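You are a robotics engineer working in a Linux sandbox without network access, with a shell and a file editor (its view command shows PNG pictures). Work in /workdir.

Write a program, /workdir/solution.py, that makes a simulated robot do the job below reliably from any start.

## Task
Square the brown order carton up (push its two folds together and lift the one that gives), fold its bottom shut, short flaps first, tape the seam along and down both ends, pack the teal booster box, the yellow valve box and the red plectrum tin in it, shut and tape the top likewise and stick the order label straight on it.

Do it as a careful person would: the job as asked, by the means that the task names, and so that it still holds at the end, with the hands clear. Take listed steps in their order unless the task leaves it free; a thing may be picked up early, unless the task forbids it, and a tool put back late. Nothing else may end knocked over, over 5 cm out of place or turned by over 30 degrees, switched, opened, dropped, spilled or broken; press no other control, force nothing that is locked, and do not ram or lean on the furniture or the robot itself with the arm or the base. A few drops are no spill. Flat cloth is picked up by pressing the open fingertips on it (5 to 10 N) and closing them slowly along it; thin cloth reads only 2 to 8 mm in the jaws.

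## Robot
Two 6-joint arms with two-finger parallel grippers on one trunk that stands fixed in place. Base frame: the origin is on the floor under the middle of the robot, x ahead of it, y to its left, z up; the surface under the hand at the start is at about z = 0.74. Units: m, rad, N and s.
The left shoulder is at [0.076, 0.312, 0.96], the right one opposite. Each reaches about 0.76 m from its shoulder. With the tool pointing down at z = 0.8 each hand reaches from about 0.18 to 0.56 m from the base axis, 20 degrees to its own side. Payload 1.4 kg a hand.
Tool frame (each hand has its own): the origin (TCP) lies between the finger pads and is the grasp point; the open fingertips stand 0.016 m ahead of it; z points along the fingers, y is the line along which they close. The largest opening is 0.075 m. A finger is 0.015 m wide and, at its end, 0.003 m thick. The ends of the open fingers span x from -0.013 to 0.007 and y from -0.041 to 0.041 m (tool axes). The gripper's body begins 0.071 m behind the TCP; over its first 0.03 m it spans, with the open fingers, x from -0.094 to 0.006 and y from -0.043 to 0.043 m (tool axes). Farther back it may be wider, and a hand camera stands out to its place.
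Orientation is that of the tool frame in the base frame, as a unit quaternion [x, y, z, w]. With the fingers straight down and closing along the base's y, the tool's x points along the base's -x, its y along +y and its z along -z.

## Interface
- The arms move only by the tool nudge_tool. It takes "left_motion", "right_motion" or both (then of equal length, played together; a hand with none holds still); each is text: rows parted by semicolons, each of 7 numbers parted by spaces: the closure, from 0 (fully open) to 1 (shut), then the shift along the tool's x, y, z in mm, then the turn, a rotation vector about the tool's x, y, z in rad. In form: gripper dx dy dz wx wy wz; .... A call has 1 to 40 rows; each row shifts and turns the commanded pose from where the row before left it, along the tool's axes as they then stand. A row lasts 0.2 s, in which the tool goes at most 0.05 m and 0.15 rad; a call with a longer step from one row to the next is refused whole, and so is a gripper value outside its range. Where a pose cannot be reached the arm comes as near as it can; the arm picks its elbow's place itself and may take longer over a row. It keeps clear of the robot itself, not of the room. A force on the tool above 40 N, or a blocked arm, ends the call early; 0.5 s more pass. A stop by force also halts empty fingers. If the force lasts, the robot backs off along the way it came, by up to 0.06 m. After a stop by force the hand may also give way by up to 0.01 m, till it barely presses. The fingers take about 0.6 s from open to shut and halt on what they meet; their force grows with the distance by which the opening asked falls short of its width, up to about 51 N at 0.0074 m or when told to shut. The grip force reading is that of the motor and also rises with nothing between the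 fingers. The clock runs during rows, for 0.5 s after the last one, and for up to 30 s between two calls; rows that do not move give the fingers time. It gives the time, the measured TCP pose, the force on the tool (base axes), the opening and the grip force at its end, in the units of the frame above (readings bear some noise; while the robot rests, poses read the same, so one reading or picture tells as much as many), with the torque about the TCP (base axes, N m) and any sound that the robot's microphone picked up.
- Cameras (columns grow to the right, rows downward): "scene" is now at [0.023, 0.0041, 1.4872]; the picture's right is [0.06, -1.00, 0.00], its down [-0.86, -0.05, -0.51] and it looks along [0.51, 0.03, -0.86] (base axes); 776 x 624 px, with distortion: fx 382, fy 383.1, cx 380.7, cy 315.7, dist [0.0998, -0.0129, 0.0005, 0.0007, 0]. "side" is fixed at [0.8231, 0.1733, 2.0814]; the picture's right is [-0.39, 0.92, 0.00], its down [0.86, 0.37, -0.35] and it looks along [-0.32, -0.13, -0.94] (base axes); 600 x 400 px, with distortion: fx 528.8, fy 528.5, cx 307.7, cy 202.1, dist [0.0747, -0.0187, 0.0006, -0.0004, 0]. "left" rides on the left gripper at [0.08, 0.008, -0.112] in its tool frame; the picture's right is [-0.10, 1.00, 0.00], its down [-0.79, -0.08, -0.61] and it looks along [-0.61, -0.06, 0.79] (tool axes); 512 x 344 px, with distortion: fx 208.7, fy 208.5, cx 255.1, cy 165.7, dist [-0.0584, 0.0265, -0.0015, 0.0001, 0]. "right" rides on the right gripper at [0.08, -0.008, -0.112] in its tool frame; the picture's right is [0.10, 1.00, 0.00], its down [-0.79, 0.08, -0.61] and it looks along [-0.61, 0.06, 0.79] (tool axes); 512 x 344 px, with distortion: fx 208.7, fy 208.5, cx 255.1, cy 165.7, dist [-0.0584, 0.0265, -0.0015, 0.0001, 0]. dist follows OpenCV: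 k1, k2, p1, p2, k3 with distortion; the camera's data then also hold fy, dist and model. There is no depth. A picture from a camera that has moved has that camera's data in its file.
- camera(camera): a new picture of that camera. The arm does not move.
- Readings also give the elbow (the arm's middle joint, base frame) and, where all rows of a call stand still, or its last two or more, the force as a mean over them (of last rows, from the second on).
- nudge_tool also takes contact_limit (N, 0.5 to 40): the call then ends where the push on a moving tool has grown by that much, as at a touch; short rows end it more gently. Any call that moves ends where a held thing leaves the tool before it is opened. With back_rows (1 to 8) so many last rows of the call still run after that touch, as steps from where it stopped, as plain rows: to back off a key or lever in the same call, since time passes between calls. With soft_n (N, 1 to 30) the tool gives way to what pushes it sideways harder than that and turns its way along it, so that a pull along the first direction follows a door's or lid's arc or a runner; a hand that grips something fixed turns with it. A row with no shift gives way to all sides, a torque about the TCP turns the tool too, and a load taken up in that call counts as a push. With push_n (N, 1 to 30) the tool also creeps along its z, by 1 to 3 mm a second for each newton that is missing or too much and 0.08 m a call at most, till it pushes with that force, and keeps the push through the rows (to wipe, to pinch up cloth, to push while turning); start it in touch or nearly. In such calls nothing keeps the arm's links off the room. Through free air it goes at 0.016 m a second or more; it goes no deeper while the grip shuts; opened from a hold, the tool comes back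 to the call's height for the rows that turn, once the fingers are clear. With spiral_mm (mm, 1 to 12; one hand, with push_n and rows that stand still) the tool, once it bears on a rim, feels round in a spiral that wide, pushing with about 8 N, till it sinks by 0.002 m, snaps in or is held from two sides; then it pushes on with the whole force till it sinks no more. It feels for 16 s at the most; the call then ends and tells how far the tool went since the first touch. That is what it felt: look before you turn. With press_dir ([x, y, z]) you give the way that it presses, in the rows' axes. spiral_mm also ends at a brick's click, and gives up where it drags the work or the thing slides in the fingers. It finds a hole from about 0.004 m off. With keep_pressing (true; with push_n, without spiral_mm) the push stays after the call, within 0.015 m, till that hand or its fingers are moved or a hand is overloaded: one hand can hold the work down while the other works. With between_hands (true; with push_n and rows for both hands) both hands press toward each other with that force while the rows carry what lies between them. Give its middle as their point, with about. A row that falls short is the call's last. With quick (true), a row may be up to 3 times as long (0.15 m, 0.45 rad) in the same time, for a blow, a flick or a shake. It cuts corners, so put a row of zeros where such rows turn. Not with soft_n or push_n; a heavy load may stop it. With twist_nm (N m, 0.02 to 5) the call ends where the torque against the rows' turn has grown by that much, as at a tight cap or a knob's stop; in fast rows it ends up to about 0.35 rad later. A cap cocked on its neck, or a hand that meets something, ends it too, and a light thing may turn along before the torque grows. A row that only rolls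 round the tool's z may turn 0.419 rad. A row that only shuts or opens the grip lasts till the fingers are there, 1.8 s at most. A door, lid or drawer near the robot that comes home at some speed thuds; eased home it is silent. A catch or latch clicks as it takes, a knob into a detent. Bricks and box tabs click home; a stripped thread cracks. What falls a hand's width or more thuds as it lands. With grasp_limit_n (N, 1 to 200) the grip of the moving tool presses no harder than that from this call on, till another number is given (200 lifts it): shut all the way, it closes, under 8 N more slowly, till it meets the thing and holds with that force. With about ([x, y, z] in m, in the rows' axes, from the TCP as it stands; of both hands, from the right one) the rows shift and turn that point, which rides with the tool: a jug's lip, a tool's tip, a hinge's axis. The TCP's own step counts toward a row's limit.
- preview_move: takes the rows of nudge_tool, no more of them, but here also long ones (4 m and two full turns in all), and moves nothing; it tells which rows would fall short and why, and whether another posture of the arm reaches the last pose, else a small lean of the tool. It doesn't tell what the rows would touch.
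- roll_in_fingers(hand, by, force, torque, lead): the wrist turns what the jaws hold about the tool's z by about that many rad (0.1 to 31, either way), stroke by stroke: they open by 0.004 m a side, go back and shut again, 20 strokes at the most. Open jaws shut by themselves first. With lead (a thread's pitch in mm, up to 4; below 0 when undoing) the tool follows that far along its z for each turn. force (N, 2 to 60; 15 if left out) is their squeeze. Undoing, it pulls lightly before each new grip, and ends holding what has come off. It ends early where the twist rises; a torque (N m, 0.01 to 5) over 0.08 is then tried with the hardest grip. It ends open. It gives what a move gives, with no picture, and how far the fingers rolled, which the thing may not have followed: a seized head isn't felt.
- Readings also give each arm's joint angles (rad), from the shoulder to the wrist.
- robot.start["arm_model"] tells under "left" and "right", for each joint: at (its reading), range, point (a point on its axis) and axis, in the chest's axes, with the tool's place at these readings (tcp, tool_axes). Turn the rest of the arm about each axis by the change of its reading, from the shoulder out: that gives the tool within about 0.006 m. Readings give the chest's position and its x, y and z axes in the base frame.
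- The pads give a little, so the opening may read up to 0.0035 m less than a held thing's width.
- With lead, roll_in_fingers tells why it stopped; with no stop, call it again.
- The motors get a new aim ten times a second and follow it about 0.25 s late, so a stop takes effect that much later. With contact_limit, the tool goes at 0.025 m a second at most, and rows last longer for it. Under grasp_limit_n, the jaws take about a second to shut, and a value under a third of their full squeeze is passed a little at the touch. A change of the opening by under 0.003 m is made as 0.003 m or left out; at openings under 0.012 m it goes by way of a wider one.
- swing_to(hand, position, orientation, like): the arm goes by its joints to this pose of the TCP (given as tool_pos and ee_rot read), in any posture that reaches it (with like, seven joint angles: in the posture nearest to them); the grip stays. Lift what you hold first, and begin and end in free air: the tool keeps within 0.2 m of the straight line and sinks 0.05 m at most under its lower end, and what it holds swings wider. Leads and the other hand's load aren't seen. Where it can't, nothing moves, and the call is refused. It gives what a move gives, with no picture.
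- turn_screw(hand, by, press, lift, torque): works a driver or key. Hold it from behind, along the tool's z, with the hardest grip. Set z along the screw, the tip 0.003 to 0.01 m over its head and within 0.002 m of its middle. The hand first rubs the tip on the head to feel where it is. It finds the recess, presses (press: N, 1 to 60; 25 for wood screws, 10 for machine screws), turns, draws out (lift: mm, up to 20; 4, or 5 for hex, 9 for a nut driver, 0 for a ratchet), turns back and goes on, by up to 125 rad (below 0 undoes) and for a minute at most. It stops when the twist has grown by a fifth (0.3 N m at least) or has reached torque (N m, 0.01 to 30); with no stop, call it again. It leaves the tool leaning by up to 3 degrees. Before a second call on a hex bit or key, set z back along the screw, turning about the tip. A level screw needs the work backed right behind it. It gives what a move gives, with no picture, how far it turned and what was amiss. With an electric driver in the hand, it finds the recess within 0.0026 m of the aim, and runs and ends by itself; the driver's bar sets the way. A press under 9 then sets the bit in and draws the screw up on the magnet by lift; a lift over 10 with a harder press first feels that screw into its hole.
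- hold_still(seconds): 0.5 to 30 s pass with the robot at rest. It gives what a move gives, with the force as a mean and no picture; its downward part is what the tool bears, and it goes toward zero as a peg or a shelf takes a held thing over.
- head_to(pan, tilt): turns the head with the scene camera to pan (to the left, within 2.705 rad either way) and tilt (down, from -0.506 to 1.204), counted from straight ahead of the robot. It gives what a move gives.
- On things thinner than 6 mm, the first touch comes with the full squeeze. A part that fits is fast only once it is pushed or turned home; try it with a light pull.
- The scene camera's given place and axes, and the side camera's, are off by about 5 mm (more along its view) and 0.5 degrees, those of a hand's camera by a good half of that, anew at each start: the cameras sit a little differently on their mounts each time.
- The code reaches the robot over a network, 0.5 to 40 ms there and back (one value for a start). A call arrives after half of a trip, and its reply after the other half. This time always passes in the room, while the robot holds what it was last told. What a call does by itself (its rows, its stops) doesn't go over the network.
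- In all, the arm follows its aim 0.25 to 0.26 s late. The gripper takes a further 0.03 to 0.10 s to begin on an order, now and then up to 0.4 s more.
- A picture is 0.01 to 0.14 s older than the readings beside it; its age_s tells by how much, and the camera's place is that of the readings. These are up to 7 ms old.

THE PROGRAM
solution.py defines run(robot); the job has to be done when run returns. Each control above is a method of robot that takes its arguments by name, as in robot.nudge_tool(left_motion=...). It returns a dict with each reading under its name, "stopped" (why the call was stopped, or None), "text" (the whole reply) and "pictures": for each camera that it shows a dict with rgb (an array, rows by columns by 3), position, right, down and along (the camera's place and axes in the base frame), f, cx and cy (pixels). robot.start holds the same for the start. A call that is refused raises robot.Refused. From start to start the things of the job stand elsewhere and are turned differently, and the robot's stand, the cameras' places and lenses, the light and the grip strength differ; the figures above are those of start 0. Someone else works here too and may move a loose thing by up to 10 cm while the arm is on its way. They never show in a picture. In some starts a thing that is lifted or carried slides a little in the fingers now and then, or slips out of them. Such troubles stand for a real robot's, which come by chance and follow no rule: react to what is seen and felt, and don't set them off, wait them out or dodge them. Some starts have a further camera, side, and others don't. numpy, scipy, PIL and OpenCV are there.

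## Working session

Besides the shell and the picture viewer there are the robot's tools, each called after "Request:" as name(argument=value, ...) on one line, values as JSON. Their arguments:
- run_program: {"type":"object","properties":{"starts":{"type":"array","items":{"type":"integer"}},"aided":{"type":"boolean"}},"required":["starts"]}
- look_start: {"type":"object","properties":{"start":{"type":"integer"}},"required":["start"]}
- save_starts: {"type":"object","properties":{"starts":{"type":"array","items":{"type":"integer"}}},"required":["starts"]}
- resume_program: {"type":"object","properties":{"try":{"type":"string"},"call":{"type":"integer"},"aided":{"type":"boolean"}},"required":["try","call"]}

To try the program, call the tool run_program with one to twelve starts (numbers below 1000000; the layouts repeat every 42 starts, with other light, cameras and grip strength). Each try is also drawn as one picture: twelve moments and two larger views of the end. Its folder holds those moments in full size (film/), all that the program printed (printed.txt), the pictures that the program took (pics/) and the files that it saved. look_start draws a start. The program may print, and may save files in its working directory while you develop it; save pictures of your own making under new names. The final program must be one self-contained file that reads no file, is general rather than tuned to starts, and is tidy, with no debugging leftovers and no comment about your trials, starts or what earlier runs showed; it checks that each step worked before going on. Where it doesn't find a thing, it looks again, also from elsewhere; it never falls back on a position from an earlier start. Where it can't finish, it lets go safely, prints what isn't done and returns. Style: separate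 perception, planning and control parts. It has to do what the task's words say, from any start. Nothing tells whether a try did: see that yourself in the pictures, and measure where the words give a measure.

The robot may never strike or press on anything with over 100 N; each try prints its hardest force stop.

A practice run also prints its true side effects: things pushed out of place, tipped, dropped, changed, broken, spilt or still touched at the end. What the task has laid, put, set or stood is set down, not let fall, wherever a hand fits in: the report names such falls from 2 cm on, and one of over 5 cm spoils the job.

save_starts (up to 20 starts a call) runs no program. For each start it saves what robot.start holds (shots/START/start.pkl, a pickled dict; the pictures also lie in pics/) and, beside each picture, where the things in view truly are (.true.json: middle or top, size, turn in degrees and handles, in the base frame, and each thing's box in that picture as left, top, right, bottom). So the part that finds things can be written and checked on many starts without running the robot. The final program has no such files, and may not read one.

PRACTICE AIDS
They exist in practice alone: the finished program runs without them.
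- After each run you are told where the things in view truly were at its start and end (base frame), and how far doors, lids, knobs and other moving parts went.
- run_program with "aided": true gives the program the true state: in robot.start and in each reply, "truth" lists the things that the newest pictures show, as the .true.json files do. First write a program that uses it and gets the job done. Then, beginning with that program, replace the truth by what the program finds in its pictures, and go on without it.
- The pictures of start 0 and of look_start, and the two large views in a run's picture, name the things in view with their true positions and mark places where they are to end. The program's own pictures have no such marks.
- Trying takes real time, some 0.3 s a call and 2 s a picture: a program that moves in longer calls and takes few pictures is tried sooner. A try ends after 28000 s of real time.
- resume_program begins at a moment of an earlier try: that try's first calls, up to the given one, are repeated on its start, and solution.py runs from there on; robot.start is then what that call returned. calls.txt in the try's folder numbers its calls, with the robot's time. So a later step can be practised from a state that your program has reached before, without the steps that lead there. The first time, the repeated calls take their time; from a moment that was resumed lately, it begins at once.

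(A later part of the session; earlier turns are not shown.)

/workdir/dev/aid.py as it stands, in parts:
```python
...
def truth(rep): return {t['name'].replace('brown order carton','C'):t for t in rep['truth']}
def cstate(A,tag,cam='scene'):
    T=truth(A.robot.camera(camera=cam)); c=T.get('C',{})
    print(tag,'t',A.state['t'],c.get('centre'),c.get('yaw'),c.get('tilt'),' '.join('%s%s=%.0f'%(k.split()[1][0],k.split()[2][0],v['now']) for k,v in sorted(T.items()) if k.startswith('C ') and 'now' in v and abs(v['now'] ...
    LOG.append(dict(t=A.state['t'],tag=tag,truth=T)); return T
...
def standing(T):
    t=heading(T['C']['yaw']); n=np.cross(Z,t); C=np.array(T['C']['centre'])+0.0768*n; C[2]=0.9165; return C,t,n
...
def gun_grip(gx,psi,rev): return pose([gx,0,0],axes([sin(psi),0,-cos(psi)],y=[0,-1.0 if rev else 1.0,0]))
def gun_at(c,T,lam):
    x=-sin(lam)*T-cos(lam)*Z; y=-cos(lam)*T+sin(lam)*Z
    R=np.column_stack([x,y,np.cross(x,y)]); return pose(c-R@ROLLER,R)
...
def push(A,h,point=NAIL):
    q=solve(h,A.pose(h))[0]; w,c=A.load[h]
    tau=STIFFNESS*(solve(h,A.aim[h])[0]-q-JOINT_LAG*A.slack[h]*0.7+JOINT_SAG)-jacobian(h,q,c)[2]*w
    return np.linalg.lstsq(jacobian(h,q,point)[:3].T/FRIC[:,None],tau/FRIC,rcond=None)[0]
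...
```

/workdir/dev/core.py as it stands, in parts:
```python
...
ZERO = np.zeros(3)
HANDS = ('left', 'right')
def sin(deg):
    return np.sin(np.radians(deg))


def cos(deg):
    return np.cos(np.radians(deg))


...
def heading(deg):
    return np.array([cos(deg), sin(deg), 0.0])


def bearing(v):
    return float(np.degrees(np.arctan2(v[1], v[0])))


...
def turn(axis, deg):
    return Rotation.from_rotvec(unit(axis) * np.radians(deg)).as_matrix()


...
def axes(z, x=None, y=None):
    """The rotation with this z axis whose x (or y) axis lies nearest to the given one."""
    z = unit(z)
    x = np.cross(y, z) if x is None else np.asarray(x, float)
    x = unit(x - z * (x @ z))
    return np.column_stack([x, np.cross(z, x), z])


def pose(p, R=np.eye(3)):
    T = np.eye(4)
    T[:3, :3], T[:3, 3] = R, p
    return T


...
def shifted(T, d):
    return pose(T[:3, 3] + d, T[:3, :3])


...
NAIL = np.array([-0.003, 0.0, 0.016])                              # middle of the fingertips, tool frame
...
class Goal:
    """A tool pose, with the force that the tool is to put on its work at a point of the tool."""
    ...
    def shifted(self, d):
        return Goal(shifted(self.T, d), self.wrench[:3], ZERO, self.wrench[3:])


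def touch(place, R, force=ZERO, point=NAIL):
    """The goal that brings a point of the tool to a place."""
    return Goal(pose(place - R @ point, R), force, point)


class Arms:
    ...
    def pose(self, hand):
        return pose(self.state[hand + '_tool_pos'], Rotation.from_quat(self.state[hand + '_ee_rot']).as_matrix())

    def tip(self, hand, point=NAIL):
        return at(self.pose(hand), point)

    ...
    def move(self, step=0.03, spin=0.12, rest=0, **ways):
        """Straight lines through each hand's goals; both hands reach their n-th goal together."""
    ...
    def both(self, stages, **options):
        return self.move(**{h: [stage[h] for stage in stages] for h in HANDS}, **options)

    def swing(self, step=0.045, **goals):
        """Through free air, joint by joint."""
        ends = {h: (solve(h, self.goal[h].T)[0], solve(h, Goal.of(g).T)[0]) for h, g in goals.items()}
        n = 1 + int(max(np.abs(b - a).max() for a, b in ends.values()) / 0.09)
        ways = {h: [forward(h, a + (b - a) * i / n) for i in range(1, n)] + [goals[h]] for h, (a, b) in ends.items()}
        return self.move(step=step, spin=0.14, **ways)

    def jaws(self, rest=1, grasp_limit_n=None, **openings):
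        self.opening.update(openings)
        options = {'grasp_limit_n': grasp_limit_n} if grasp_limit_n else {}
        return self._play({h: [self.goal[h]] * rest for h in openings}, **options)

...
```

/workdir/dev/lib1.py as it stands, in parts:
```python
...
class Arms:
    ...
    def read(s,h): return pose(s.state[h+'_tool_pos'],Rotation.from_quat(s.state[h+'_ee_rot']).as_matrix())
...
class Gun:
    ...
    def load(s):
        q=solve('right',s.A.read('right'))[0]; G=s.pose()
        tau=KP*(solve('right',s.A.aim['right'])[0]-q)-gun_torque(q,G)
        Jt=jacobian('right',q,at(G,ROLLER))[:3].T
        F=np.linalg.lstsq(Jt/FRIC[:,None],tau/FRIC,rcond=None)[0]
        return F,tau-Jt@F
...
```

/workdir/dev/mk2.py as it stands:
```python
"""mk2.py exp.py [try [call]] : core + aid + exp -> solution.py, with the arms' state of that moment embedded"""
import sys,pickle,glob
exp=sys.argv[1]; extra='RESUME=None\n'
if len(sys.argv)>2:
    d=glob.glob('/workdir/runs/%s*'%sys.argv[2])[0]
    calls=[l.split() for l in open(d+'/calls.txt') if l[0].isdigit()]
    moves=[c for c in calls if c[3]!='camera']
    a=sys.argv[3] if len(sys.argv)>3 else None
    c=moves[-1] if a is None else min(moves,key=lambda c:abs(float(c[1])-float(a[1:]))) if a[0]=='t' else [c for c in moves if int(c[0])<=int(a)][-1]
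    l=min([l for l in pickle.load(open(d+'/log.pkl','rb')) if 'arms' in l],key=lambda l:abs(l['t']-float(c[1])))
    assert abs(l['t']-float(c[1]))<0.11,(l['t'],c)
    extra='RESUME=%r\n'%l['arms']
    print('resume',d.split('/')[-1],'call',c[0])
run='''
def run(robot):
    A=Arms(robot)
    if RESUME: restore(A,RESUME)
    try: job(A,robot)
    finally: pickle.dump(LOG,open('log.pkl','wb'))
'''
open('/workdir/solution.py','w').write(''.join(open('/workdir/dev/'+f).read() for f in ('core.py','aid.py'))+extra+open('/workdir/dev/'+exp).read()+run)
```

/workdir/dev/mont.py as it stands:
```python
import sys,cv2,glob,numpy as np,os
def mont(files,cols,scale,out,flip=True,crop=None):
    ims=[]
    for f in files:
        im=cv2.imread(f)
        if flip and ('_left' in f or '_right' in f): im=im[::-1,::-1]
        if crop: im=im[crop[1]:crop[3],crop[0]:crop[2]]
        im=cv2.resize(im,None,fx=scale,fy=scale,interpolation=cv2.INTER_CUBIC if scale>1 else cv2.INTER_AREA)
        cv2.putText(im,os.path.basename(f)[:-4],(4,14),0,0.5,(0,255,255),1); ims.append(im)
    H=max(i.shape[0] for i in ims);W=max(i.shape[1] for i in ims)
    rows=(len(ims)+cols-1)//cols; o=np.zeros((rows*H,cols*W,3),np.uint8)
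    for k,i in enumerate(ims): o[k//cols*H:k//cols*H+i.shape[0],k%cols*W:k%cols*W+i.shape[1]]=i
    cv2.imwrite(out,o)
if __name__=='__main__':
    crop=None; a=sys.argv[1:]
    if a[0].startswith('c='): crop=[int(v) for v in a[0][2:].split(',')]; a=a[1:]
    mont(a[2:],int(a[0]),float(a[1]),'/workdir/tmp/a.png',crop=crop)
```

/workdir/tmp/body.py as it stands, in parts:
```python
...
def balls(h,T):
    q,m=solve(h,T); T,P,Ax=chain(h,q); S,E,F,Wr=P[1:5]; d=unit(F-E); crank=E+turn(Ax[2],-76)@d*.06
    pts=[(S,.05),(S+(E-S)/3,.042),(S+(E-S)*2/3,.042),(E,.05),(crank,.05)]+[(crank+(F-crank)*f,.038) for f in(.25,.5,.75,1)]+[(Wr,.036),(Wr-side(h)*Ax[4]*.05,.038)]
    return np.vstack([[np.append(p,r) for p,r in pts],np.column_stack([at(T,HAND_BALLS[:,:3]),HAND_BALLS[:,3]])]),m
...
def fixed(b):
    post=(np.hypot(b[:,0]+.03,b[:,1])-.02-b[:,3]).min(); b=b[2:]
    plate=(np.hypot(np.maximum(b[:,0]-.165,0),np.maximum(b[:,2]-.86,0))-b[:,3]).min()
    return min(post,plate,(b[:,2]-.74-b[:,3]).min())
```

```bash
cd /workdir; cat > tmp/s11.py <<'E'
exec(open('/workdir/tmp/s10.py').read().split("if __name__")[0])
def clasp(h,c,az,beta,g,flipx):
    T=heading(az); N=np.cross(Z,T); m=-N if h=='right' else N
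    w=-cos(beta)*T-sin(beta)*Z; z=cos(g)*m+sin(g)*w
    return touch(c-.0785*m,axes(z,x=w*flipx)).T
def sc(h,T):
    b,m=balls(h,T); k=[i for i in range(len(b)) if i not in(15,16)]
    return min(m/8,fixed(b[k]))
for C in ((.42,-.03),(.38,-.03),(.44,-.08)):
 for step,(az0,az1,z0,z1) in enumerate(((150,175,.866,.854),(175,175,.854,.81))):
  for h in HANDS:
    print(C,'step',step,h,end=': ')
    res=[]
    for g,b0,fx in itertools.product((25,32,40),range(-15,61,15),(1,-1)):
        path=[(az0,0,z0+.08,),(az0,0,z0),(az0,0,.93)]+[(az0+(az1-az0)*f,90*f,.93) for f in(.25,.5,.75,1)]+[(az1,90,z1)]
        res.append((round(1000*min(sc(h,clasp(h,np.array([*C,z]),az,b0+db,g,fx)) for az,db,z in path)),g,b0,fx))
    print(sorted(res)[::-1][:7])
E
python3 tmp/s11.py
```

```text
(0.42, -0.03) step 0 left: [(40, 40, 15, 1), (36, 40, 15, -1), (27, 32, 15, 1), (26, 32, 15, -1), (25, 32, 30, -1), (23, 25, 30, -1), (22, 32, 0, -1)]
(0.42, -0.03) step 0 right: [(16, 40, 30, 1), (9, 32, 30, 1), (5, 25, 45, 1), (-12, 40, 30, -1), (-14, 32, 45, 1), (-17, 25, 30, 1), (-25, 40, 15, 1)]
(0.42, -0.03) step 1 left: [(25, 32, 30, -1), (22, 25, 30, 1), (19, 25, 15, -1), (17, 25, 30, -1), (13, 32, 15, -1), (9, 40, 30, -1), (6, 40, 15, -1)]
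(0.42, -0.03) step 1 right: [(30, 40, 30, -1), (30, 32, 30, -1), (23, 32, 30, 1), (17, 25, 30, 1), (17, 25, 30, -1), (16, 40, 30, 1), (16, 25, 45, -1)]
(0.38, -0.03) step 0 left: [(42, 40, 15, 1), (34, 32, 30, -1), (33, 32, 15, 1), (32, 40, 15, -1), (28, 40, 30, -1), (28, 32, 15, -1), (23, 25, 30, -1)]
(0.38, -0.03) step 0 right: [(14, 40, 30, 1), (6, 32, 45, 1), (2, 25, 45, 1), (-2, 32, 30, 1), (-11, 40, 45, 1), (-21, 25, 60, 1), (-30, 40, 45, -1)]
(0.38, -0.03) step 1 left: [(30, 32, 30, -1), (28, 40, 30, -1), (28, 32, 30, 1), (23, 25, 30, 1), (17, 25, 30, -1), (16, 25, 45, -1), (10, 40, 30, 1)]
(0.38, -0.03) step 1 right: [(23, 25, 45, 1), (22, 32, 45, -1), (16, 25, 45, -1), (16, 25, 30, -1), (15, 32, 30, -1), (14, 40, 30, -1), (11, 40, 30, 1)]
(0.44, -0.08) step 0 left: [(44, 32, 15, 1), (29, 40, 15, 1), (25, 25, 15, 1), (16, 40, 15, -1), (15, 40, 0, -1), (14, 25, 0, 1), (13, 32, 30, -1)]
(0.44, -0.08) step 0 right: [(-4, 32, 30, 1), (-9, 40, 30, -1), (-13, 40, 30, 1), (-13, 25, 45, -1), (-20, 25, 30, 1), (-22, 32, 45, -1), (-22, 32, 30, -1)]
(0.44, -0.08) step 1 left: [(30, 25, 30, 1), (16, 40, 15, -1), (12, 40, 30, -1), (11, 32, 30, -1), (11, 32, 15, -1), (7, 40, 15, 1), (6, 32, 30, 1)]
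(0.44, -0.08) step 1 right: [(17, 25, 30, -1), (16, 25, 15, -1), (14, 32, 30, -1), (7, 32, 15, -1), (5, 40, 30, -1), (4, 25, 30, 1), (-3, 40, 15, -1)]
```

```bash
cd /workdir; cat > dev/e31.py <<'E'
def job(A,robot):
    state=lambda tag: cstate(A,tag)
    T=truth(robot.camera(camera='scene'))
    C,t,n=standing(T); C[2]=.919; Tv=-t; N=np.cross(Z,Tv)
    rev=gun_grip(0.035,15,True)
    G1=pose(np.array([0.50,-0.30,0.769])-turn(Z,60)@ROLL,turn(Z,60))
    A.move(left=[Goal(A.goal['left'].T),shifted(A.goal['left'].T,.04*Z),shifted(A.goal['left'].T,.06*Z-.08*N)],step=.02)
    A.move(right=gun_at(C-.05*Tv+.06*Z+.1*N,Tv,25)@rev,step=.025)
    A.swing(right=shifted(G1@rev,0.15*Z),step=.025); A.move(right=shifted(G1@rev,0.02*Z),step=.02); A.move(right=G1@rev,step=.008)
    A.load['right']=(0,ZERO); A.move(right=G1@rev,rest=1); A.jaws(right=.06); A.move(right=shifted(G1@rev,0.1*Z)); A.opening['right']=0
    T=state('parked'); print(T.get('red tape gun'))
    C,t,n=standing(T); Tv=-t; N=np.cross(Z,Tv)
    def clasp(s,z,F=0,gap=0,roll=0):
        out={}
        for h,m,a,p,e in (('left',N,-92,22,1),('right',-N,bearing(-N)-5,28,-1)):
            d=cos(p)*heading(a)-sin(p)*Z
            R=turn(d,e*roll)@axes(d,x=-heading(a))
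            out[h]=touch(np.array([C[0],C[1],z])+s*Tv-(.0785+.003+gap)*m,R,F*m+.45*Z*(F>0))
        return out
    P=clasp(-.07,.832,gap=.025,roll=-25)
    A.swing(**{h:g.shifted(.12*Z) for h,g in P.items()}); A.move(**P); state('ready')
    A.both([clasp(-.07,.832,4.5,roll=-25)],step=.008,rest=1); state('clasp')
    for s,z in ((-.05,.88),(-.02,.93),(-.02,.96),(-.02,.98)):
        A.both([clasp(s,z,4.5,roll=-25)],step=.012,rest=1); T=state('%.2f'%z); print(T['C'])
    robot.camera(camera='side')
    A.both([clasp(-.02,.98,10,roll=-25),clasp(-.02,.98,10,roll=35)],step=.012,rest=1); T=state('rolled'); print(T['C']); robot.camera(camera='side')
    for s,z in ((-.01,.945),(.03,.91),(.055,.87),(.07,.83)):
        A.both([clasp(s,z,6,roll=35)],step=.012,rest=1); T=state('%.2f'%z)
    A.both([clasp(.07,.83,0,.025,roll=35)],step=.012); state('free'); robot.camera(camera='side')
E
python3 dev/mk2.py e31.py 050
```

```text
resume 050_start8 call 205
```

Request:
resume_program(try="050_start8", call=205, aided=true)

```text
start 8: the program ran to its end; ended at 292 s after 38 calls; force stops 0; side effects: mo carton back bottom is still touched; mo carton front bottom is still touched; picture: runs/051_start8/film.png
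truly, at the start (base frame, m): brown order carton middle [0.465, 0.09, 0.742], turned -90.0 degrees; teal booster box middle [0.403, 0.35, 0.765], turned -90.0 degrees; brown order carton inside top [0.42, 0.09, 0.818], turned -90.0 degrees; yellow valve box middle [0.486, 0.35, 0.764], turned -90.0 degrees; red plectrum tin middle [0.568, 0.35, 0.755], turned -90.0 degrees; order label middle [0.669, -0.15, 0.815], turned -90.0 degrees; brown order carton back bottom flap middle [0.376, -0.06, 0.751], turned to 0.0 degrees (shut 90.0, open 0.0); brown order carton front bottom flap middle [0.376, 0.09, 0.742], turned to 0.0 degrees (shut 90.0, open 0.0); brown order carton left bottom flap middle [0.38, 0.125, 0.748], turned to 0.0 degrees (shut 90.0, open 0.0); brown order carton back wall middle [0.465, -0.06, 0.751], turned to 178.0 degrees (shut 90.0, open 0.0); order tray middle [0.485, 0.35, 0.746], turned -90.0 degrees; brown order carton left wall middle [0.465, 0.125, 0.748], turned to 2.0 degrees (shut 90.0, open 0.0); brown order carton back top flap middle [0.554, -0.06, 0.751], turned to 0.0 degrees (shut 90.0, open 0.0); brown order carton left top flap middle [0.55, 0.125, 0.748], turned to 0.0 degrees (shut 90.0, open 0.0); brown order carton front top flap middle [0.554, 0.09, 0.742], turned to 0.0 degrees (shut 90.0, open 0.0); red tape gun middle [0.496, -0.3, 0.769], turned 0.0 degrees
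truly, at the end (base frame, m): brown order carton middle [0.407, -0.085, 0.868], turned -23.0 degrees; teal booster box middle [0.403, 0.35, 0.765], turned -90.0 degrees; brown order carton inside top [0.437, -0.014, 0.912], turned -23.0 degrees; yellow valve box middle [0.486, 0.35, 0.764], turned -90.0 degrees; red plectrum tin middle [0.568, 0.35, 0.755], turned -90.0 degrees; order label middle [0.669, -0.15, 0.815], turned -90.0 degrees; brown order carton back bottom flap middle [0.458, 0.019, 0.917], turned to 90.4 degrees (shut 90.0, open 0.0); brown order carton front bottom flap middle [0.422, -0.049, 0.918], turned to 90.2 degrees (shut 90.0, open 0.0); brown order carton back wall middle [0.472, 0.054, 0.866], turned to 92.6 degrees (shut 90.0, open 0.0); brown order carton left bottom flap middle [0.371, 0.012, 0.912], turned to 92.8 degrees (shut 90.0, open 0.0); brown order carton left wall middle [0.336, 0.028, 0.867], turned to 87.4 degrees (shut 90.0, open 0.0); brown order carton right bottom flap middle [0.509, -0.042, 0.908], turned to 98.7 degrees (shut 90.0, open 0.0); brown order carton back top flap middle [0.47, 0.048, 0.777], turned to 7.3 degrees (shut 90.0, open 0.0); brown order carton front top flap middle [0.408, -0.083, 0.779], turned to 5.3 degrees (shut 90.0, open 0.0); brown order carton left top flap middle [0.337, 0.026, 0.782], turned to 1.0 degrees (shut 90.0, open 0.0); brown order carton right wall middle [0.543, -0.059, 0.867], turned to 87.4 degrees (shut 90.0, open 0.0)
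truly, parts that move: brown order carton back bottom flap turns from 90 (shut) to 0 (open) degrees: 0 at the start, 0 to 90.6 on the way, 90.4 at the end; brown order carton front bottom flap turns from 90 (shut) to 0 (open) degrees: 0 at the start, 0 to 90.4 on the way, 90.2 at the end; brown order carton left bottom flap turns from 90 (shut) to 0 (open) degrees: 0 at the start, 0 to 93 on the way, 92.8 at the end; brown order carton back wall turns from 90 (shut) to 0 (open) degrees: 178 at the start, 92.6 to 178 on the way, 92.6 at the end; brown order carton left wall turns from 90 (shut) to 0 (open) degrees: 2 at the start, 2 to 87.4 on the way, 87.4 at the end; brown order carton back top flap turns from 90 (shut) to 0 (open) degrees: 0 at the start, 0 to 7.6 on the way, 7.3 at the end; brown order carton left top flap turns from 90 (shut) to 0 (open) degrees: 0 at the start, 0 to 1.1 on the way, 1 at the end; brown order carton front top flap turns from 90 (shut) to 0 (open) degrees: 0 at the start, 0 to 8.5 on the way, 5.3 at the end
parked t 266.1 [0.397, -0.097, 0.866] -28.0 90 bb=90 fb=90 lb=93 lw=87 rb=99 miss [1 0 4] [ 4 -3 -1]
{'name': 'red tape gun', 'centre': [0.496, -0.338, 0.769], 'size': [0.307, 0.125, 0.058], 'yaw': 58.0, 'tilt': 0, 'foot_top_z': [0.74, 0.798], 'handles': [[0.462, -0.426, 0.769]]}
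ready t 272.7 [0.397, -0.097, 0.866] -28.0 90 bb=90 fb=90 lb=93 lw=87 rb=99 miss [-3  1  5] [-2  1 -3]
clasp t 274.5 [0.398, -0.101, 0.866] -25.0 90 bb=90 fb=90 lb=93 lw=87 rb=99 miss [-5 -3 -5] [3 2 5]
0.88 t 276.2 [0.399, -0.102, 0.866] -25.0 90 bb=90 fb=90 lb=93 lw=87 rb=99 miss [-5 -3 -3] [4 1 5]
{'name': 'brown order carton', 'centre': [0.399, -0.102, 0.866], 'size': [0.22, 0.101, 0.004], 'yaw': -25.0, 'tilt': 90, 'foot_top_z': [0.815, 0.917]}
0.93 t 278.0 [0.4, -0.103, 0.866] -23.0 90 bb=90 fb=90 lb=93 lw=87 rb=99 miss [-13 -10   4] [ 4  8 12]
{'name': 'brown order carton', 'centre': [0.4, -0.103, 0.866], 'size': [0.22, 0.101, 0.004], 'yaw': -23.0, 'tilt': 90, 'foot_top_z': [0.815, 0.916]}
0.96 t 279.4 [0.4, -0.103, 0.866] -23.0 90 bb=90 fb=90 lb=93 lw=87 rb=99 miss [-11 -10   4] [ 5  8 14]
{'name': 'brown order carton', 'centre': [0.4, -0.103, 0.866], 'size': [0.22, 0.101, 0.004], 'yaw': -23.0, 'tilt': 90, 'foot_top_z': [0.815, 0.916]}
0.98 t 280.7 [0.4, -0.103, 0.866] -23.0 90 bb=90 fb=90 lb=93 lw=87 rb=99 miss [-12 -10   5] [ 4  9 15]
{'name': 'brown order carton', 'centre': [0.4, -0.103, 0.866], 'size': [0.22, 0.101, 0.004], 'yaw': -23.0, 'tilt': 90, 'foot_top_z': [0.815, 0.916]}
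rolled t 283.9 [0.4, -0.103, 0.866] -23.0 90 bb=90 fb=90 lb=93 lw=87 rb=99 miss [-34 -33  10] [ 6 28 40]
{'name': 'brown order carton', 'centre': [0.4, -0.103, 0.866], 'size': [0.22, 0.101, 0.004], 'yaw': -23.0, 'tilt': 90, 'foot_top_z': [0.815, 0.916]}
0.94 t 285.5 [0.4, -0.103, 0.866] -23.0 90 bb=90 fb=90 lb=93 lw=87 rb=99 miss [-24 -23  12] [ 6 17 25]
0.91 t 287.4 [0.4, -0.102, 0.866] -23.0 90 bb=90 fb=90 lb=93 lw=87 rb=99 miss [-19 -21  13] [ 8 17 32]
0.87 t 288.9 [0.401, -0.099, 0.866] -23.0 90 bb=90 bt=3 fb=90 lb=93 lw=87 rb=99 miss [  2 -30  48] [27 23 65]
0.83 t 290.5 [0.404, -0.093, 0.866] -23.0 90 bb=90 bt=8 fb=90 lb=93 lw=87 rb=99 miss [ 16 -31  84] [ 43  30 104]
  ! stopped in row 3 (right hand): the arm was blocked (hand on something outside); the commanded pose is now the measured one
free t 292.3 [0.407, -0.085, 0.868] -23.0 91 bb=90 bt=7 fb=90 lb=93 lw=87 rb=99 miss [0 0 0] [0 0 0]
```

```bash
cd /workdir; python3 - <<'E'
s=open('dev/e31.py').read()
a=s.index("    rev=gun_grip"); b=s.index("    def clasp")
s=s[:a]+s[b:]
a=s.index("    P=clasp(")
s=s[:a]+'''    def F(): print('    F',*[np.array([push(A,h)@N,push(A,h)@Tv,push(A,h)[2]]).round(1) for h in HANDS],[A.tip(h) for h in HANDS])
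    A.both([clasp(-.07,.838,10,roll=-25)],step=.008,rest=1); state('clasp'); F()
    for c in ('left','right','side'): robot.camera(camera=c)
    for s,z in ((-.065,.855),(-.05,.88),(-.02,.93),(-.02,.96),(-.02,.98)):
        A.both([clasp(s,z,10,roll=-25)],step=.006,rest=1); T=state('%.2f'%z); F()
    robot.camera(camera='side')
'''
open('dev/e32.py','w').write(s)
E
python3 dev/mk2.py e32.py 051 t272.7
```

```text
resume 051_start8 call 217
```

Request:
resume_program(try="051_start8", call=217, aided=true)

```text
start 8: the program ran to its end; ended at 284 s after 17 calls; force stops 0; side effects: none; picture: runs/052_start8/film.png
truly, at the start (base frame, m): brown order carton middle [0.465, 0.09, 0.742], turned -90.0 degrees; teal booster box middle [0.403, 0.35, 0.765], turned -90.0 degrees; brown order carton inside top [0.42, 0.09, 0.818], turned -90.0 degrees; yellow valve box middle [0.486, 0.35, 0.764], turned -90.0 degrees; red plectrum tin middle [0.568, 0.35, 0.755], turned -90.0 degrees; order label middle [0.669, -0.15, 0.815], turned -90.0 degrees; brown order carton back bottom flap middle [0.376, -0.06, 0.751], turned to 0.0 degrees (shut 90.0, open 0.0); brown order carton front bottom flap middle [0.376, 0.09, 0.742], turned to 0.0 degrees (shut 90.0, open 0.0); brown order carton left bottom flap middle [0.38, 0.125, 0.748], turned to 0.0 degrees (shut 90.0, open 0.0); brown order carton back wall middle [0.465, -0.06, 0.751], turned to 178.0 degrees (shut 90.0, open 0.0); order tray middle [0.485, 0.35, 0.746], turned -90.0 degrees; brown order carton left wall middle [0.465, 0.125, 0.748], turned to 2.0 degrees (shut 90.0, open 0.0); brown order carton back top flap middle [0.554, -0.06, 0.751], turned to 0.0 degrees (shut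 90.0, open 0.0); brown order carton left top flap middle [0.55, 0.125, 0.748], turned to 0.0 degrees (shut 90.0, open 0.0); brown order carton front top flap middle [0.554, 0.09, 0.742], turned to 0.0 degrees (shut 90.0, open 0.0); red tape gun middle [0.496, -0.3, 0.769], turned 0.0 degrees
truly, at the end (base frame, m): brown order carton middle [0.393, -0.127, 0.866], turned -13.0 degrees; teal booster box middle [0.403, 0.35, 0.765], turned -90.0 degrees; brown order carton inside top [0.411, -0.053, 0.911], turned -13.0 degrees; yellow valve box middle [0.486, 0.35, 0.764], turned -90.0 degrees; red plectrum tin middle [0.568, 0.35, 0.755], turned -90.0 degrees; order label middle [0.669, -0.15, 0.815], turned -90.0 degrees; brown order carton front bottom flap middle [0.402, -0.09, 0.917], turned to 90.2 degrees (shut 90.0, open 0.0); brown order carton back bottom flap middle [0.426, -0.017, 0.917], turned to 90.4 degrees (shut 90.0, open 0.0); brown order carton back wall middle [0.435, 0.021, 0.866], turned to 92.6 degrees (shut 90.0, open 0.0); brown order carton left bottom flap middle [0.342, -0.038, 0.911], turned to 92.5 degrees (shut 90.0, open 0.0); brown order carton right wall middle [0.523, -0.079, 0.866], turned to 87.4 degrees (shut 90.0, open 0.0); brown order carton left wall middle [0.305, -0.028, 0.866], turned to 87.4 degrees (shut 90.0, open 0.0); brown order carton back top flap middle [0.434, 0.02, 0.778], turned to 1.4 degrees (shut 90.0, open 0.0); brown order carton right top flap middle [0.523, -0.079, 0.781], turned to 0.0 degrees (shut 90.0, open 0.0); brown order carton left top flap middle [0.306, -0.028, 0.781], turned to 1.0 degrees (shut 90.0, open 0.0); red tape gun middle [0.496, -0.338, 0.769], turned 58.0 degrees
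truly, parts that move: brown order carton back bottom flap turns from 90 (shut) to 0 (open) degrees: 0 at the start, 0 to 90.5 on the way, 90.4 at the end; brown order carton front bottom flap turns from 90 (shut) to 0 (open) degrees: 0 at the start, 0 to 90.3 on the way, 90.2 at the end; brown order carton left bottom flap turns from 90 (shut) to 0 (open) degrees: 0 at the start, 0 to 93 on the way, 92.5 at the end; brown order carton back wall turns from 90 (shut) to 0 (open) degrees: 178 at the start, 92.6 to 178 on the way, 92.6 at the end; brown order carton left wall turns from 90 (shut) to 0 (open) degrees: 2 at the start, 2 to 87.4 on the way, 87.4 at the end; brown order carton back top flap turns from 90 (shut) to 0 (open) degrees: 0 at the start, 0 to 1.7 on the way, 1.4 at the end; brown order carton left top flap turns from 90 (shut) to 0 (open) degrees: 0 at the start, 0 to 1 on the way, 1 at the end; brown order carton front top flap turns from 90 (shut) to 0 (open) degrees: 0 at the start, 0 to 7.9 on the way, 7.9 at the end
clasp t 274.3 [0.409, -0.117, 0.866] -18.0 90 bb=90 fb=90 lb=93 lw=87 miss [-14  -5  -5] [13 -2 11]
    F [ 8.8 -1.4  0.2] [-10.3   1.1  -1.3] [array([0.519, 0.005, 0.833]), array([ 0.47 , -0.136,  0.849])]
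0.85 t 275.7 [0.41, -0.119, 0.866] -17.0 90 bb=90 fb=90 ft=8 lb=93 lw=87 miss [-15  -6  -4] [16 -4  9]
    F [ 8.4 -1.2  0.3] [-8.7  2.  -0.5] [array([0.514, 0.007, 0.851]), array([ 0.468, -0.136,  0.864])]
0.88 t 277.5 [0.408, -0.122, 0.882] -12.0 96 bb=90 fb=90 ft=8 lb=93 lw=87 miss [-19  -4 -10] [23 -5 18]
    F [ 8.  -2.6  1.6] [-9.8  2.3 -2.1] [array([0.497, 0.015, 0.87 ]), array([ 0.462, -0.13 ,  0.898])]
0.93 t 280.2 [0.393, -0.127, 0.866] -13.0 90 bb=90 fb=90 ft=8 lb=92 lw=87 rb=98 miss [-35 -29  11] [ 9 20 28]
    F [ 0.7 -0.2  0.5] [2.1 0.8 2.1] [array([0.454, 0.005, 0.941]), array([ 0.421, -0.09 ,  0.958])]
0.96 t 282.2 [0.393, -0.127, 0.866] -13.0 90 bb=90 fb=90 ft=8 lb=92 lw=87 miss [-34 -29  12] [10 21 30]
    F [ 1.  -1.5  0.7] [2.6 0.8 1.8] [array([0.455, 0.005, 0.972]), array([ 0.423, -0.089,  0.99 ])]
0.98 t 283.8 [0.393, -0.127, 0.866] -13.0 90 bb=90 fb=90 ft=8 lb=92 lw=87 miss [-34 -29  11] [10 21 28]
    F [ 0.9 -1.2  0.7] [3.3 1.1 1.8] [array([0.455, 0.005, 0.991]), array([ 0.422, -0.089,  1.008])]
```

```bash
cd /workdir; ls runs/052_start8/pics runs/052_start8/film; python3 dev/mont.py 3 0.9 runs/052_start8/pics/*_left.png runs/052_start8/pics/*_right.png $(ls runs/052_start8/pics/*_side.png | head -1) $(ls runs/052_start8/film/* | sed -n 7,9p)
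```

```text
runs/052_start8/film:
00_245s.png
01_259s.png
02_273s.png
03_273s.png
04_274s.png
05_276s.png
06_276s.png
07_278s.png
08_280s.png
09_282s.png
10_284s.png
11_284s.png

runs/052_start8/pics:
264_scene.json
264_scene.png
266_scene.json
266_scene.png
267_left.json
267_left.png
268_right.json
268_right.png
269_side.json
269_side.png
271_scene.json
271_scene.png
273_scene.json
273_scene.png
275_scene.json
275_scene.png
277_scene.json
277_scene.png
279_scene.json
279_scene.png
280_side.json
280_side.png
```

View /workdir/tmp/a.png

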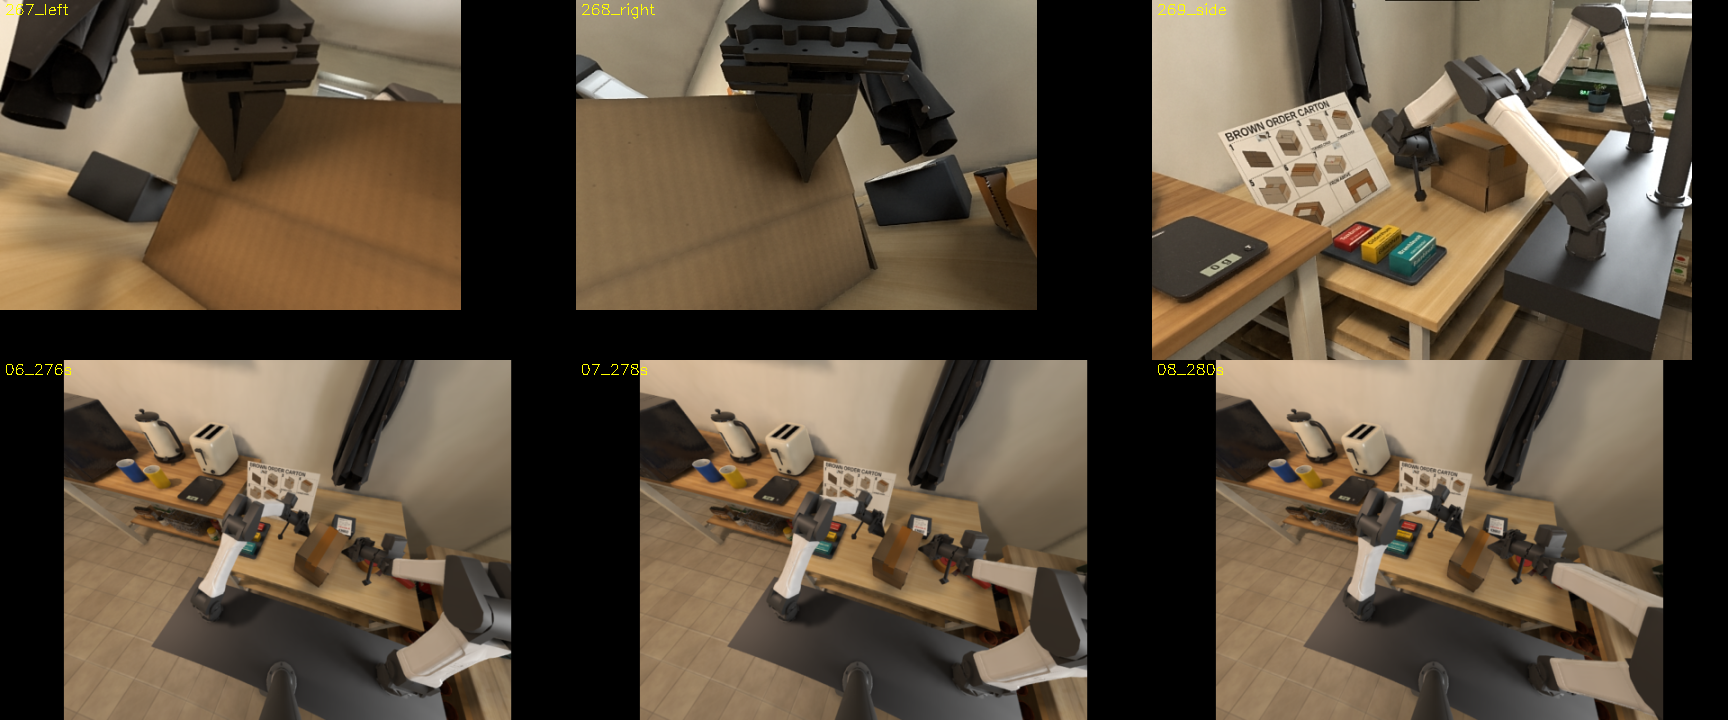

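```bash
cd /workdir; cat > dev/e33.py <<'E'
def job(A,robot):
    T=truth(robot.camera(camera='scene'))
    A.move(**{h:A.goal[h].shifted(.12*Z+.1*Y*(1 if h=='left' else -1)) for h in HANDS})
    h='right'; a=heading(35); b=np.cross(Z,a)
    for name,w,z,pt in (('perp',0,-Z,NAIL),('perp open',.04,-Z,NAIL),('+x',0,turn(b,-30)@-Z,[.007,0,.016]),('-x',0,turn(b,15)@-Z,[-.013,0,.016]),('side',0,turn(a,30)@-Z,NAIL)):
      for surf in ('box','table'):
        T=truth(robot.camera(camera='scene')); C,t,n=standing(T); C[2]=.919; c0=np.array(T['C']['centre'])
        P=C-.045*n if surf=='box' else np.array([.36,-.25,.74])
        R=axes(z,x=-a); A.opening[h]=w; pt=np.array(pt)
        A.move(right=touch(np.array([*P[:2],.96]),R,point=pt)); A.move(right=touch(P+.01*Z,R,point=pt)); A.move(right=touch(P,R,-9*Z,point=pt),step=.008,rest=1)
        p0=A.tip(h,pt); out=[]
        for d in (.03,-.03):
            A.move(right=touch(P+d*b,R,-9*Z,point=pt),step=.006,rest=1); f=push(A,h,pt)
            c1=np.array(truth(robot.camera(camera='scene'))['C']['centre'])
            out.append('tip %3.0f box %3.0f Ft %.1f Fn %.1f'%((A.tip(h,pt)-p0)@b*1000,(c1-c0)@b*1000,f@b,f[2]))
        print(name,surf,out)
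        A.move(right=[touch(P,R,-9*Z,point=pt),touch(P+.01*Z,R,point=pt)],step=.01); A.move(right=touch(np.array([*P[:2],.96]),R,point=pt))
E
python3 dev/mk2.py e33.py 051 t272.7
```

```text
resume 051_start8 call 217
```

Request:
resume_program(try="051_start8", call=217, aided=true)

```text
start 8: the program ran to its end; ended at 402 s after 102 calls; force stops 0; side effects: none; picture: runs/053_start8/film.png
truly, at the start (base frame, m): brown order carton middle [0.465, 0.09, 0.742], turned -90.0 degrees; teal booster box middle [0.403, 0.35, 0.765], turned -90.0 degrees; brown order carton inside top [0.42, 0.09, 0.818], turned -90.0 degrees; yellow valve box middle [0.486, 0.35, 0.764], turned -90.0 degrees; red plectrum tin middle [0.568, 0.35, 0.755], turned -90.0 degrees; order label middle [0.669, -0.15, 0.815], turned -90.0 degrees; brown order carton back bottom flap middle [0.376, -0.06, 0.751], turned to 0.0 degrees (shut 90.0, open 0.0); brown order carton front bottom flap middle [0.376, 0.09, 0.742], turned to 0.0 degrees (shut 90.0, open 0.0); brown order carton left bottom flap middle [0.38, 0.125, 0.748], turned to 0.0 degrees (shut 90.0, open 0.0); brown order carton back wall middle [0.465, -0.06, 0.751], turned to 178.0 degrees (shut 90.0, open 0.0); order tray middle [0.485, 0.35, 0.746], turned -90.0 degrees; brown order carton left wall middle [0.465, 0.125, 0.748], turned to 2.0 degrees (shut 90.0, open 0.0); brown order carton back top flap middle [0.554, -0.06, 0.751], turned to 0.0 degrees (shut 90.0, open 0.0); brown order carton left top flap middle [0.55, 0.125, 0.748], turned to 0.0 degrees (shut 90.0, open 0.0); brown order carton front top flap middle [0.554, 0.09, 0.742], turned to 0.0 degrees (shut 90.0, open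 0.0); red tape gun middle [0.496, -0.3, 0.769], turned 0.0 degrees
truly, at the end (base frame, m): brown order carton middle [0.411, -0.084, 0.866], turned -27.0 degrees; teal booster box middle [0.403, 0.35, 0.765], turned -90.0 degrees; brown order carton inside top [0.446, -0.016, 0.911], turned -27.0 degrees; yellow valve box middle [0.486, 0.35, 0.764], turned -90.0 degrees; red plectrum tin middle [0.568, 0.35, 0.755], turned -90.0 degrees; order label middle [0.669, -0.15, 0.815], turned -90.0 degrees; brown order carton back wall middle [0.487, 0.05, 0.866], turned to 92.6 degrees (shut 90.0, open 0.0); brown order carton back bottom flap middle [0.47, 0.016, 0.917], turned to 90.2 degrees (shut 90.0, open 0.0); brown order carton back top flap middle [0.485, 0.045, 0.778], turned to 7.0 degrees (shut 90.0, open 0.0); brown order carton right bottom flap middle [0.516, -0.05, 0.907], turned to 98.6 degrees (shut 90.0, open 0.0); brown order carton front bottom flap middle [0.429, -0.05, 0.917], turned to 90.4 degrees (shut 90.0, open 0.0); brown order carton left bottom flap middle [0.383, 0.015, 0.911], turned to 92.9 degrees (shut 90.0, open 0.0); brown order carton left wall middle [0.349, 0.034, 0.866], turned to 87.4 degrees (shut 90.0, open 0.0); red tape gun middle [0.507, -0.354, 0.769], turned 53.0 degrees; carton leaflet middle [0.765, 0.26, 0.873], turned -90.0 degrees; brown order carton front top flap middle [0.412, -0.084, 0.778], turned to 1.6 degrees (shut 90.0, open 0.0)
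truly, parts that move: brown order carton back bottom flap turns from 90 (shut) to 0 (open) degrees: 0 at the start, 0 to 90.5 on the way, 90.2 at the end; brown order carton front bottom flap turns from 90 (shut) to 0 (open) degrees: 0 at the start, 0 to 90.4 on the way, 90.4 at the end; brown order carton left bottom flap turns from 90 (shut) to 0 (open) degrees: 0 at the start, 0 to 93 on the way, 92.9 at the end; brown order carton back wall turns from 90 (shut) to 0 (open) degrees: 178 at the start, 92.6 to 178 on the way, 92.6 at the end; brown order carton left wall turns from 90 (shut) to 0 (open) degrees: 2 at the start, 2 to 87.4 on the way, 87.4 at the end; brown order carton back top flap turns from 90 (shut) to 0 (open) degrees: 0 at the start, 0 to 18.8 on the way, 7 at the end; brown order carton left top flap turns from 90 (shut) to 0 (open) degrees: 0 at the start, 0 to 1 on the way, 0.8 at the end; brown order carton front top flap turns from 90 (shut) to 0 (open) degrees: 0 at the start, -6.6 to 13 on the way, 1.6 at the end
  1.571 -0.027]
perp box ['tip   9 box   6 Ft 3.1 Fn -8.1', 'tip -21 box -18 Ft -1.6 Fn -8.3']
  ! reach right -0.172 [ 0.584  0.905  0.529  1.708  1.571 -0.027]
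  ! reach right -0.036 [ 0.544  0.735  0.835  1.572  1.571 -0.067]
perp table ['tip   4 box   0 Ft 5.5 Fn -5.7', 'tip  -3 box   0 Ft -3.9 Fn -9.5']
  ! reach right -0.166 [ 0.554  0.898  0.542  1.702  1.571 -0.057]
  ! reach right -0.06 [ 0.554  0.848  0.698  1.596  1.571 -0.057]
perp open box ['tip  13 box  11 Ft 2.9 Fn -8.7', 'tip -17 box -12 Ft -1.7 Fn -8.1']
  ! reach right -0.166 [ 0.554  0.898  0.542  1.702  1.571 -0.057]
  ! reach right -0.021 [ 0.511  0.714  0.87   1.557  1.571 -0.1  ]
perp open table ['tip   4 box   0 Ft 5.6 Fn -7.3', 'tip  -3 box   0 Ft -3.3 Fn -10.3']
+x box ['tip   5 box   1 Ft 3.2 Fn -9.9', 'tip  -7 box  -3 Ft -3.6 Fn -10.9']
+x table ['tip   4 box   0 Ft 3.0 Fn -14.2', 'tip  -3 box   0 Ft -3.9 Fn -17.6']
  ! reach right -0.503 [ 0.547  1.119  0.244  2.039  1.587 -0.062]
  ! reach right -0.478 [ 0.547  1.145  0.244  2.014  1.587 -0.062]
  ! reach right -0.446 [ 0.547  1.177  0.244  1.982  1.587 -0.062]
  ! reach right -0.435 [ 0.607  1.188  0.244  1.971  1.572 -0.003]
  ! reach right -0.435 [ 0.595  1.188  0.244  1.971  1.575 -0.015]
-x box ['tip   5 box  14 Ft 4.1 Fn -24.3', 'tip  -5 box  12 Ft -3.3 Fn -24.9']
  ! reach right -0.452 [ 0.547  1.171  0.244  1.988  1.587 -0.062]
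  ! reach right -0.503 [ 0.547  1.119  0.244  2.039  1.587 -0.062]
  ! reach right -0.521 [ 0.509  1.101  0.244  2.057  1.597 -0.099]
-x table ['tip   6 box -10 Ft 5.3 Fn -5.8', 'tip  -4 box -10 Ft -4.1 Fn -7.9']
  ! reach right -0.061 [ 0.254  0.476  1.314  1.597  1.661 -0.346]
  ! reach right -0.421 [ 0.348  1.104  0.244  1.957  1.149 -0.298]
  ! reach right -0.353 [ 0.361  1.15   0.244  1.889  1.065 -0.286]
  ! reach right -0.32 [ 0.361  1.183  0.244  1.856  1.065 -0.286]
  ! reach right -0.303 [ 0.373  1.194  0.244  1.839  1.063 -0.273]
  ! reach right -0.331 [ 0.303  1.203  0.244  1.867  1.074 -0.351]
side box ['tip  23 box  47 Ft 3.2 Fn -11.2', 'tip  13 box  50 Ft -4.4 Fn -18.2']
  ! reach right -0.326 [ 0.361  1.177  0.244  1.862  1.065 -0.286]
  ! reach right -0.379 [ 0.361  1.124  0.244  1.915  1.065 -0.286]
  ! reach right -0.415 [ 0.32   1.11   0.244  1.951  1.071 -0.333]
  ! reach right -0.023 [-0.003  0.55   1.353  1.559  1.15  -0.683]
side table ['tip   4 box -28 Ft 6.5 Fn -13.0', 'tip -19 box -28 Ft -1.3 Fn -6.4']
  ! reach right -0.125 [-0.003  0.546  1.256  1.661  1.15  -0.683]
```

```bash
cd /workdir; cat > dev/e32.py <<'E'
def job(A,robot):
    state=lambda tag: cstate(A,tag)
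    T=truth(robot.camera(camera='scene'))
    C,t,n=standing(T); C[2]=.919; Tv=-t; N=np.cross(Z,Tv)
    def clasp(s,z,F=0,gap=0,roll=0):
        out={}
        for h,m,g,b in (('left',N,32,20),('right',-N,28,50)):
            w=-cos(b+roll)*Tv-sin(b+roll)*Z
            out[h]=touch(np.array([C[0],C[1],z])+s*Tv-(.0785+gap)*m,axes(cos(g)*m+sin(g)*w,x=-w),F*m+.45*Z*(F>0),np.array([.007,0,.016]))
        return out
    def F(): print('    F',*[np.array([push(A,h)@N,push(A,h)@Tv,push(A,h)[2]]).round(1) for h in HANDS],[A.tip(h) for h in HANDS])
    A.move(**{h:A.goal[h].shifted(.08*Z+.03*e*N) for h,e in (('left',-1),('right',1))})
    P=clasp(-.06,.84,gap=.025)
    A.swing(**{h:g.shifted(.08*Z) for h,g in P.items()}); A.move(**P); state('ready')
    A.both([clasp(-.06,.84,5.5)],step=.008,rest=1); state('clasp'); F()
    for c in ('left','right','side'): robot.camera(camera=c)
    for s,z in ((-.06,.855),(-.05,.88),(-.02,.93),(-.02,.96),(-.02,.98)):
        A.both([clasp(s,z,5.5)],step=.008,rest=1); T=state('%.2f'%z); F()
    robot.camera(camera='side')
E
python3 dev/mk2.py e32.py 051 t272.7
```

```text
resume 051_start8 call 217
```

Request:
resume_program(try="051_start8", call=217, aided=true)

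```text
start 8: the program ran to its end; ended at 291 s after 21 calls; force stops 0; side effects: mo carton is still touched; mo carton back is still touched; picture: runs/054_start8/film.png
truly, at the start (base frame, m): brown order carton middle [0.465, 0.09, 0.742], turned -90.0 degrees; teal booster box middle [0.403, 0.35, 0.765], turned -90.0 degrees; brown order carton inside top [0.42, 0.09, 0.818], turned -90.0 degrees; yellow valve box middle [0.486, 0.35, 0.764], turned -90.0 degrees; red plectrum tin middle [0.568, 0.35, 0.755], turned -90.0 degrees; order label middle [0.669, -0.15, 0.815], turned -90.0 degrees; brown order carton back bottom flap middle [0.376, -0.06, 0.751], turned to 0.0 degrees (shut 90.0, open 0.0); brown order carton front bottom flap middle [0.376, 0.09, 0.742], turned to 0.0 degrees (shut 90.0, open 0.0); brown order carton left bottom flap middle [0.38, 0.125, 0.748], turned to 0.0 degrees (shut 90.0, open 0.0); brown order carton back wall middle [0.465, -0.06, 0.751], turned to 178.0 degrees (shut 90.0, open 0.0); order tray middle [0.485, 0.35, 0.746], turned -90.0 degrees; brown order carton left wall middle [0.465, 0.125, 0.748], turned to 2.0 degrees (shut 90.0, open 0.0); brown order carton back top flap middle [0.554, -0.06, 0.751], turned to 0.0 degrees (shut 90.0, open 0.0); brown order carton left top flap middle [0.55, 0.125, 0.748], turned to 0.0 degrees (shut 90.0, open 0.0); brown order carton front top flap middle [0.554, 0.09, 0.742], turned to 0.0 degrees (shut 90.0, open 0.0); red tape gun middle [0.496, -0.3, 0.769], turned 0.0 degrees
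truly, at the end (base frame, m): brown order carton middle [0.417, -0.093, 0.893], turned -174.0 degrees; teal booster box middle [0.403, 0.35, 0.765], turned -90.0 degrees; brown order carton inside top [0.406, -0.005, 0.892], turned -174.0 degrees; yellow valve box middle [0.486, 0.35, 0.764], turned -90.0 degrees; red plectrum tin middle [0.568, 0.35, 0.755], turned -90.0 degrees; order label middle [0.669, -0.15, 0.815], turned -90.0 degrees; brown order carton back wall middle [0.47, 0.047, 0.925], turned to 92.6 degrees (shut 90.0, open 0.0); brown order carton back top flap middle [0.547, 0.011, 0.952], turned to 0.8 degrees (shut 90.0, open 0.0); brown order carton front top flap middle [0.495, -0.124, 0.92], turned to 7.5 degrees (shut 90.0, open 0.0); brown order carton right wall middle [0.404, -0.027, 1.014], turned to 87.4 degrees (shut 90.0, open 0.0); brown order carton back bottom flap middle [0.413, 0.032, 0.903], turned to 90.4 degrees (shut 90.0, open 0.0); brown order carton right top flap middle [0.478, -0.061, 1.039], turned to 0.0 degrees (shut 90.0, open 0.0); brown order carton right bottom flap middle [0.381, -0.007, 0.965], turned to 96.5 degrees (shut 90.0, open 0.0); brown order carton front bottom flap middle [0.387, -0.038, 0.884], turned to 90.2 degrees (shut 90.0, open 0.0); red tape gun middle [0.496, -0.338, 0.769], turned 58.0 degrees; label feeder middle [0.695, -0.15, 0.777], turned -90.0 degrees
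truly, parts that move: brown order carton back bottom flap turns from 90 (shut) to 0 (open) degrees: 0 at the start, 0 to 90.5 on the way, 90.4 at the end; brown order carton front bottom flap turns from 90 (shut) to 0 (open) degrees: 0 at the start, 0 to 90.3 on the way, 90.2 at the end; brown order carton left bottom flap turns from 90 (shut) to 0 (open) degrees: 0 at the start, 0 to 93 on the way, 91.2 at the end; brown order carton back wall turns from 90 (shut) to 0 (open) degrees: 178 at the start, 92.6 to 178 on the way, 92.6 at the end; brown order carton left wall turns from 90 (shut) to 0 (open) degrees: 2 at the start, 2 to 87.4 on the way, 87.4 at the end; brown order carton back top flap turns from 90 (shut) to 0 (open) degrees: 0 at the start, 0 to 1.7 on the way, 0.8 at the end; brown order carton left top flap turns from 90 (shut) to 0 (open) degrees: 0 at the start, 0 to 1.2 on the way, 1.2 at the end; brown order carton front top flap turns from 90 (shut) to 0 (open) degrees: 0 at the start, 0 to 7.6 on the way, 7.5 at the end
ready t 281.1 [0.397, -0.097, 0.866] -28.0 90 bb=90 fb=90 ft=8 lb=93 rb=99 miss [-3  1  2] [-2  0 -6]
  ! reach right -0.043 [ 0.08   0.738  2.579 -1.288  0.95   2.102]
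clasp t 282.6 [0.407, -0.108, 0.866] -23.0 90 bb=90 fb=90 ft=8 lb=93 lw=87 rb=99 miss [-8 -2 -2] [ 3 -1  2]
    F [ 4.9 -1.9  0.6] [-6.9 -0.  -0.6] [array([0.525, 0.011, 0.835]), array([ 0.455, -0.135,  0.836])]
  ! reach right -0.043 [ 0.08   0.698  2.588 -1.257  0.95   2.102]
0.85 t 283.9 [0.413, -0.114, 0.865] -20.0 85 bb=90 fb=90 ft=8 lb=93 lw=87 miss [-6 -3 -6] [0 1 0]
    F [ 4.7 -0.6  0.2] [-4.3  0.7  0.2] [array([0.527, 0.01 , 0.846]), array([ 0.452, -0.133,  0.848])]
  ! reach right -0.054 [ 0.099  0.517  2.646 -1.14   0.968  2.113]
0.88 t 285.6 [0.401, -0.11, 0.879] -22.0 84 bb=90 fb=90 ft=8 lb=93 lw=87 rb=99 miss [-6 -4 -5] [-1 -1 -3]
    F [3.9 0.2 0.3] [-5.1  0.8 -0. ] [array([0.518, 0.014, 0.872]), array([ 0.442, -0.13 ,  0.87 ])]
  ! reach right -0.088 [ 0.167  0.193  2.739 -0.927  1.029  2.147]
0.93 t 288.1 [0.371, -0.088, 0.904] -27.0 84 bb=90 fb=90 ft=8 lb=93 lw=87 rb=99 miss [-5 -2 -1] [-2  1 -2]
    F [ 4.3 -0.9  1. ] [-4.1  0.7 -0.4] [array([0.492, 0.03 , 0.926]), array([ 0.414, -0.113,  0.921])]
  ! reach right -0.088 [ 0.167  0.151  2.732 -0.879  1.029  2.147]
0.96 t 289.7 [0.406, -0.091, 0.877] -157.0 81 bb=90 fb=90 ft=8 lb=91 lw=87 rb=96 miss [-4 -1 -3] [-1  1  1]
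    F [ 4.7 -0.4  0.2] [-5.3  0.4  0.3] [array([0.493, 0.031, 0.954]), array([ 0.416, -0.114,  0.954])]
  ! reach right -0.088 [ 0.167  0.003  2.694 -0.692  1.029  2.147]
0.98 t 291.1 [0.417, -0.093, 0.892] -173.0 80 bb=90 fb=90 ft=8 lb=91 lw=87 rb=96 miss [-4 -1 -3] [-1  1  0]
    F [ 4.6  0.4 -0.6] [-3.8  0.9  0.4] [array([0.493, 0.031, 0.974]), array([ 0.416, -0.114,  0.973])]
```

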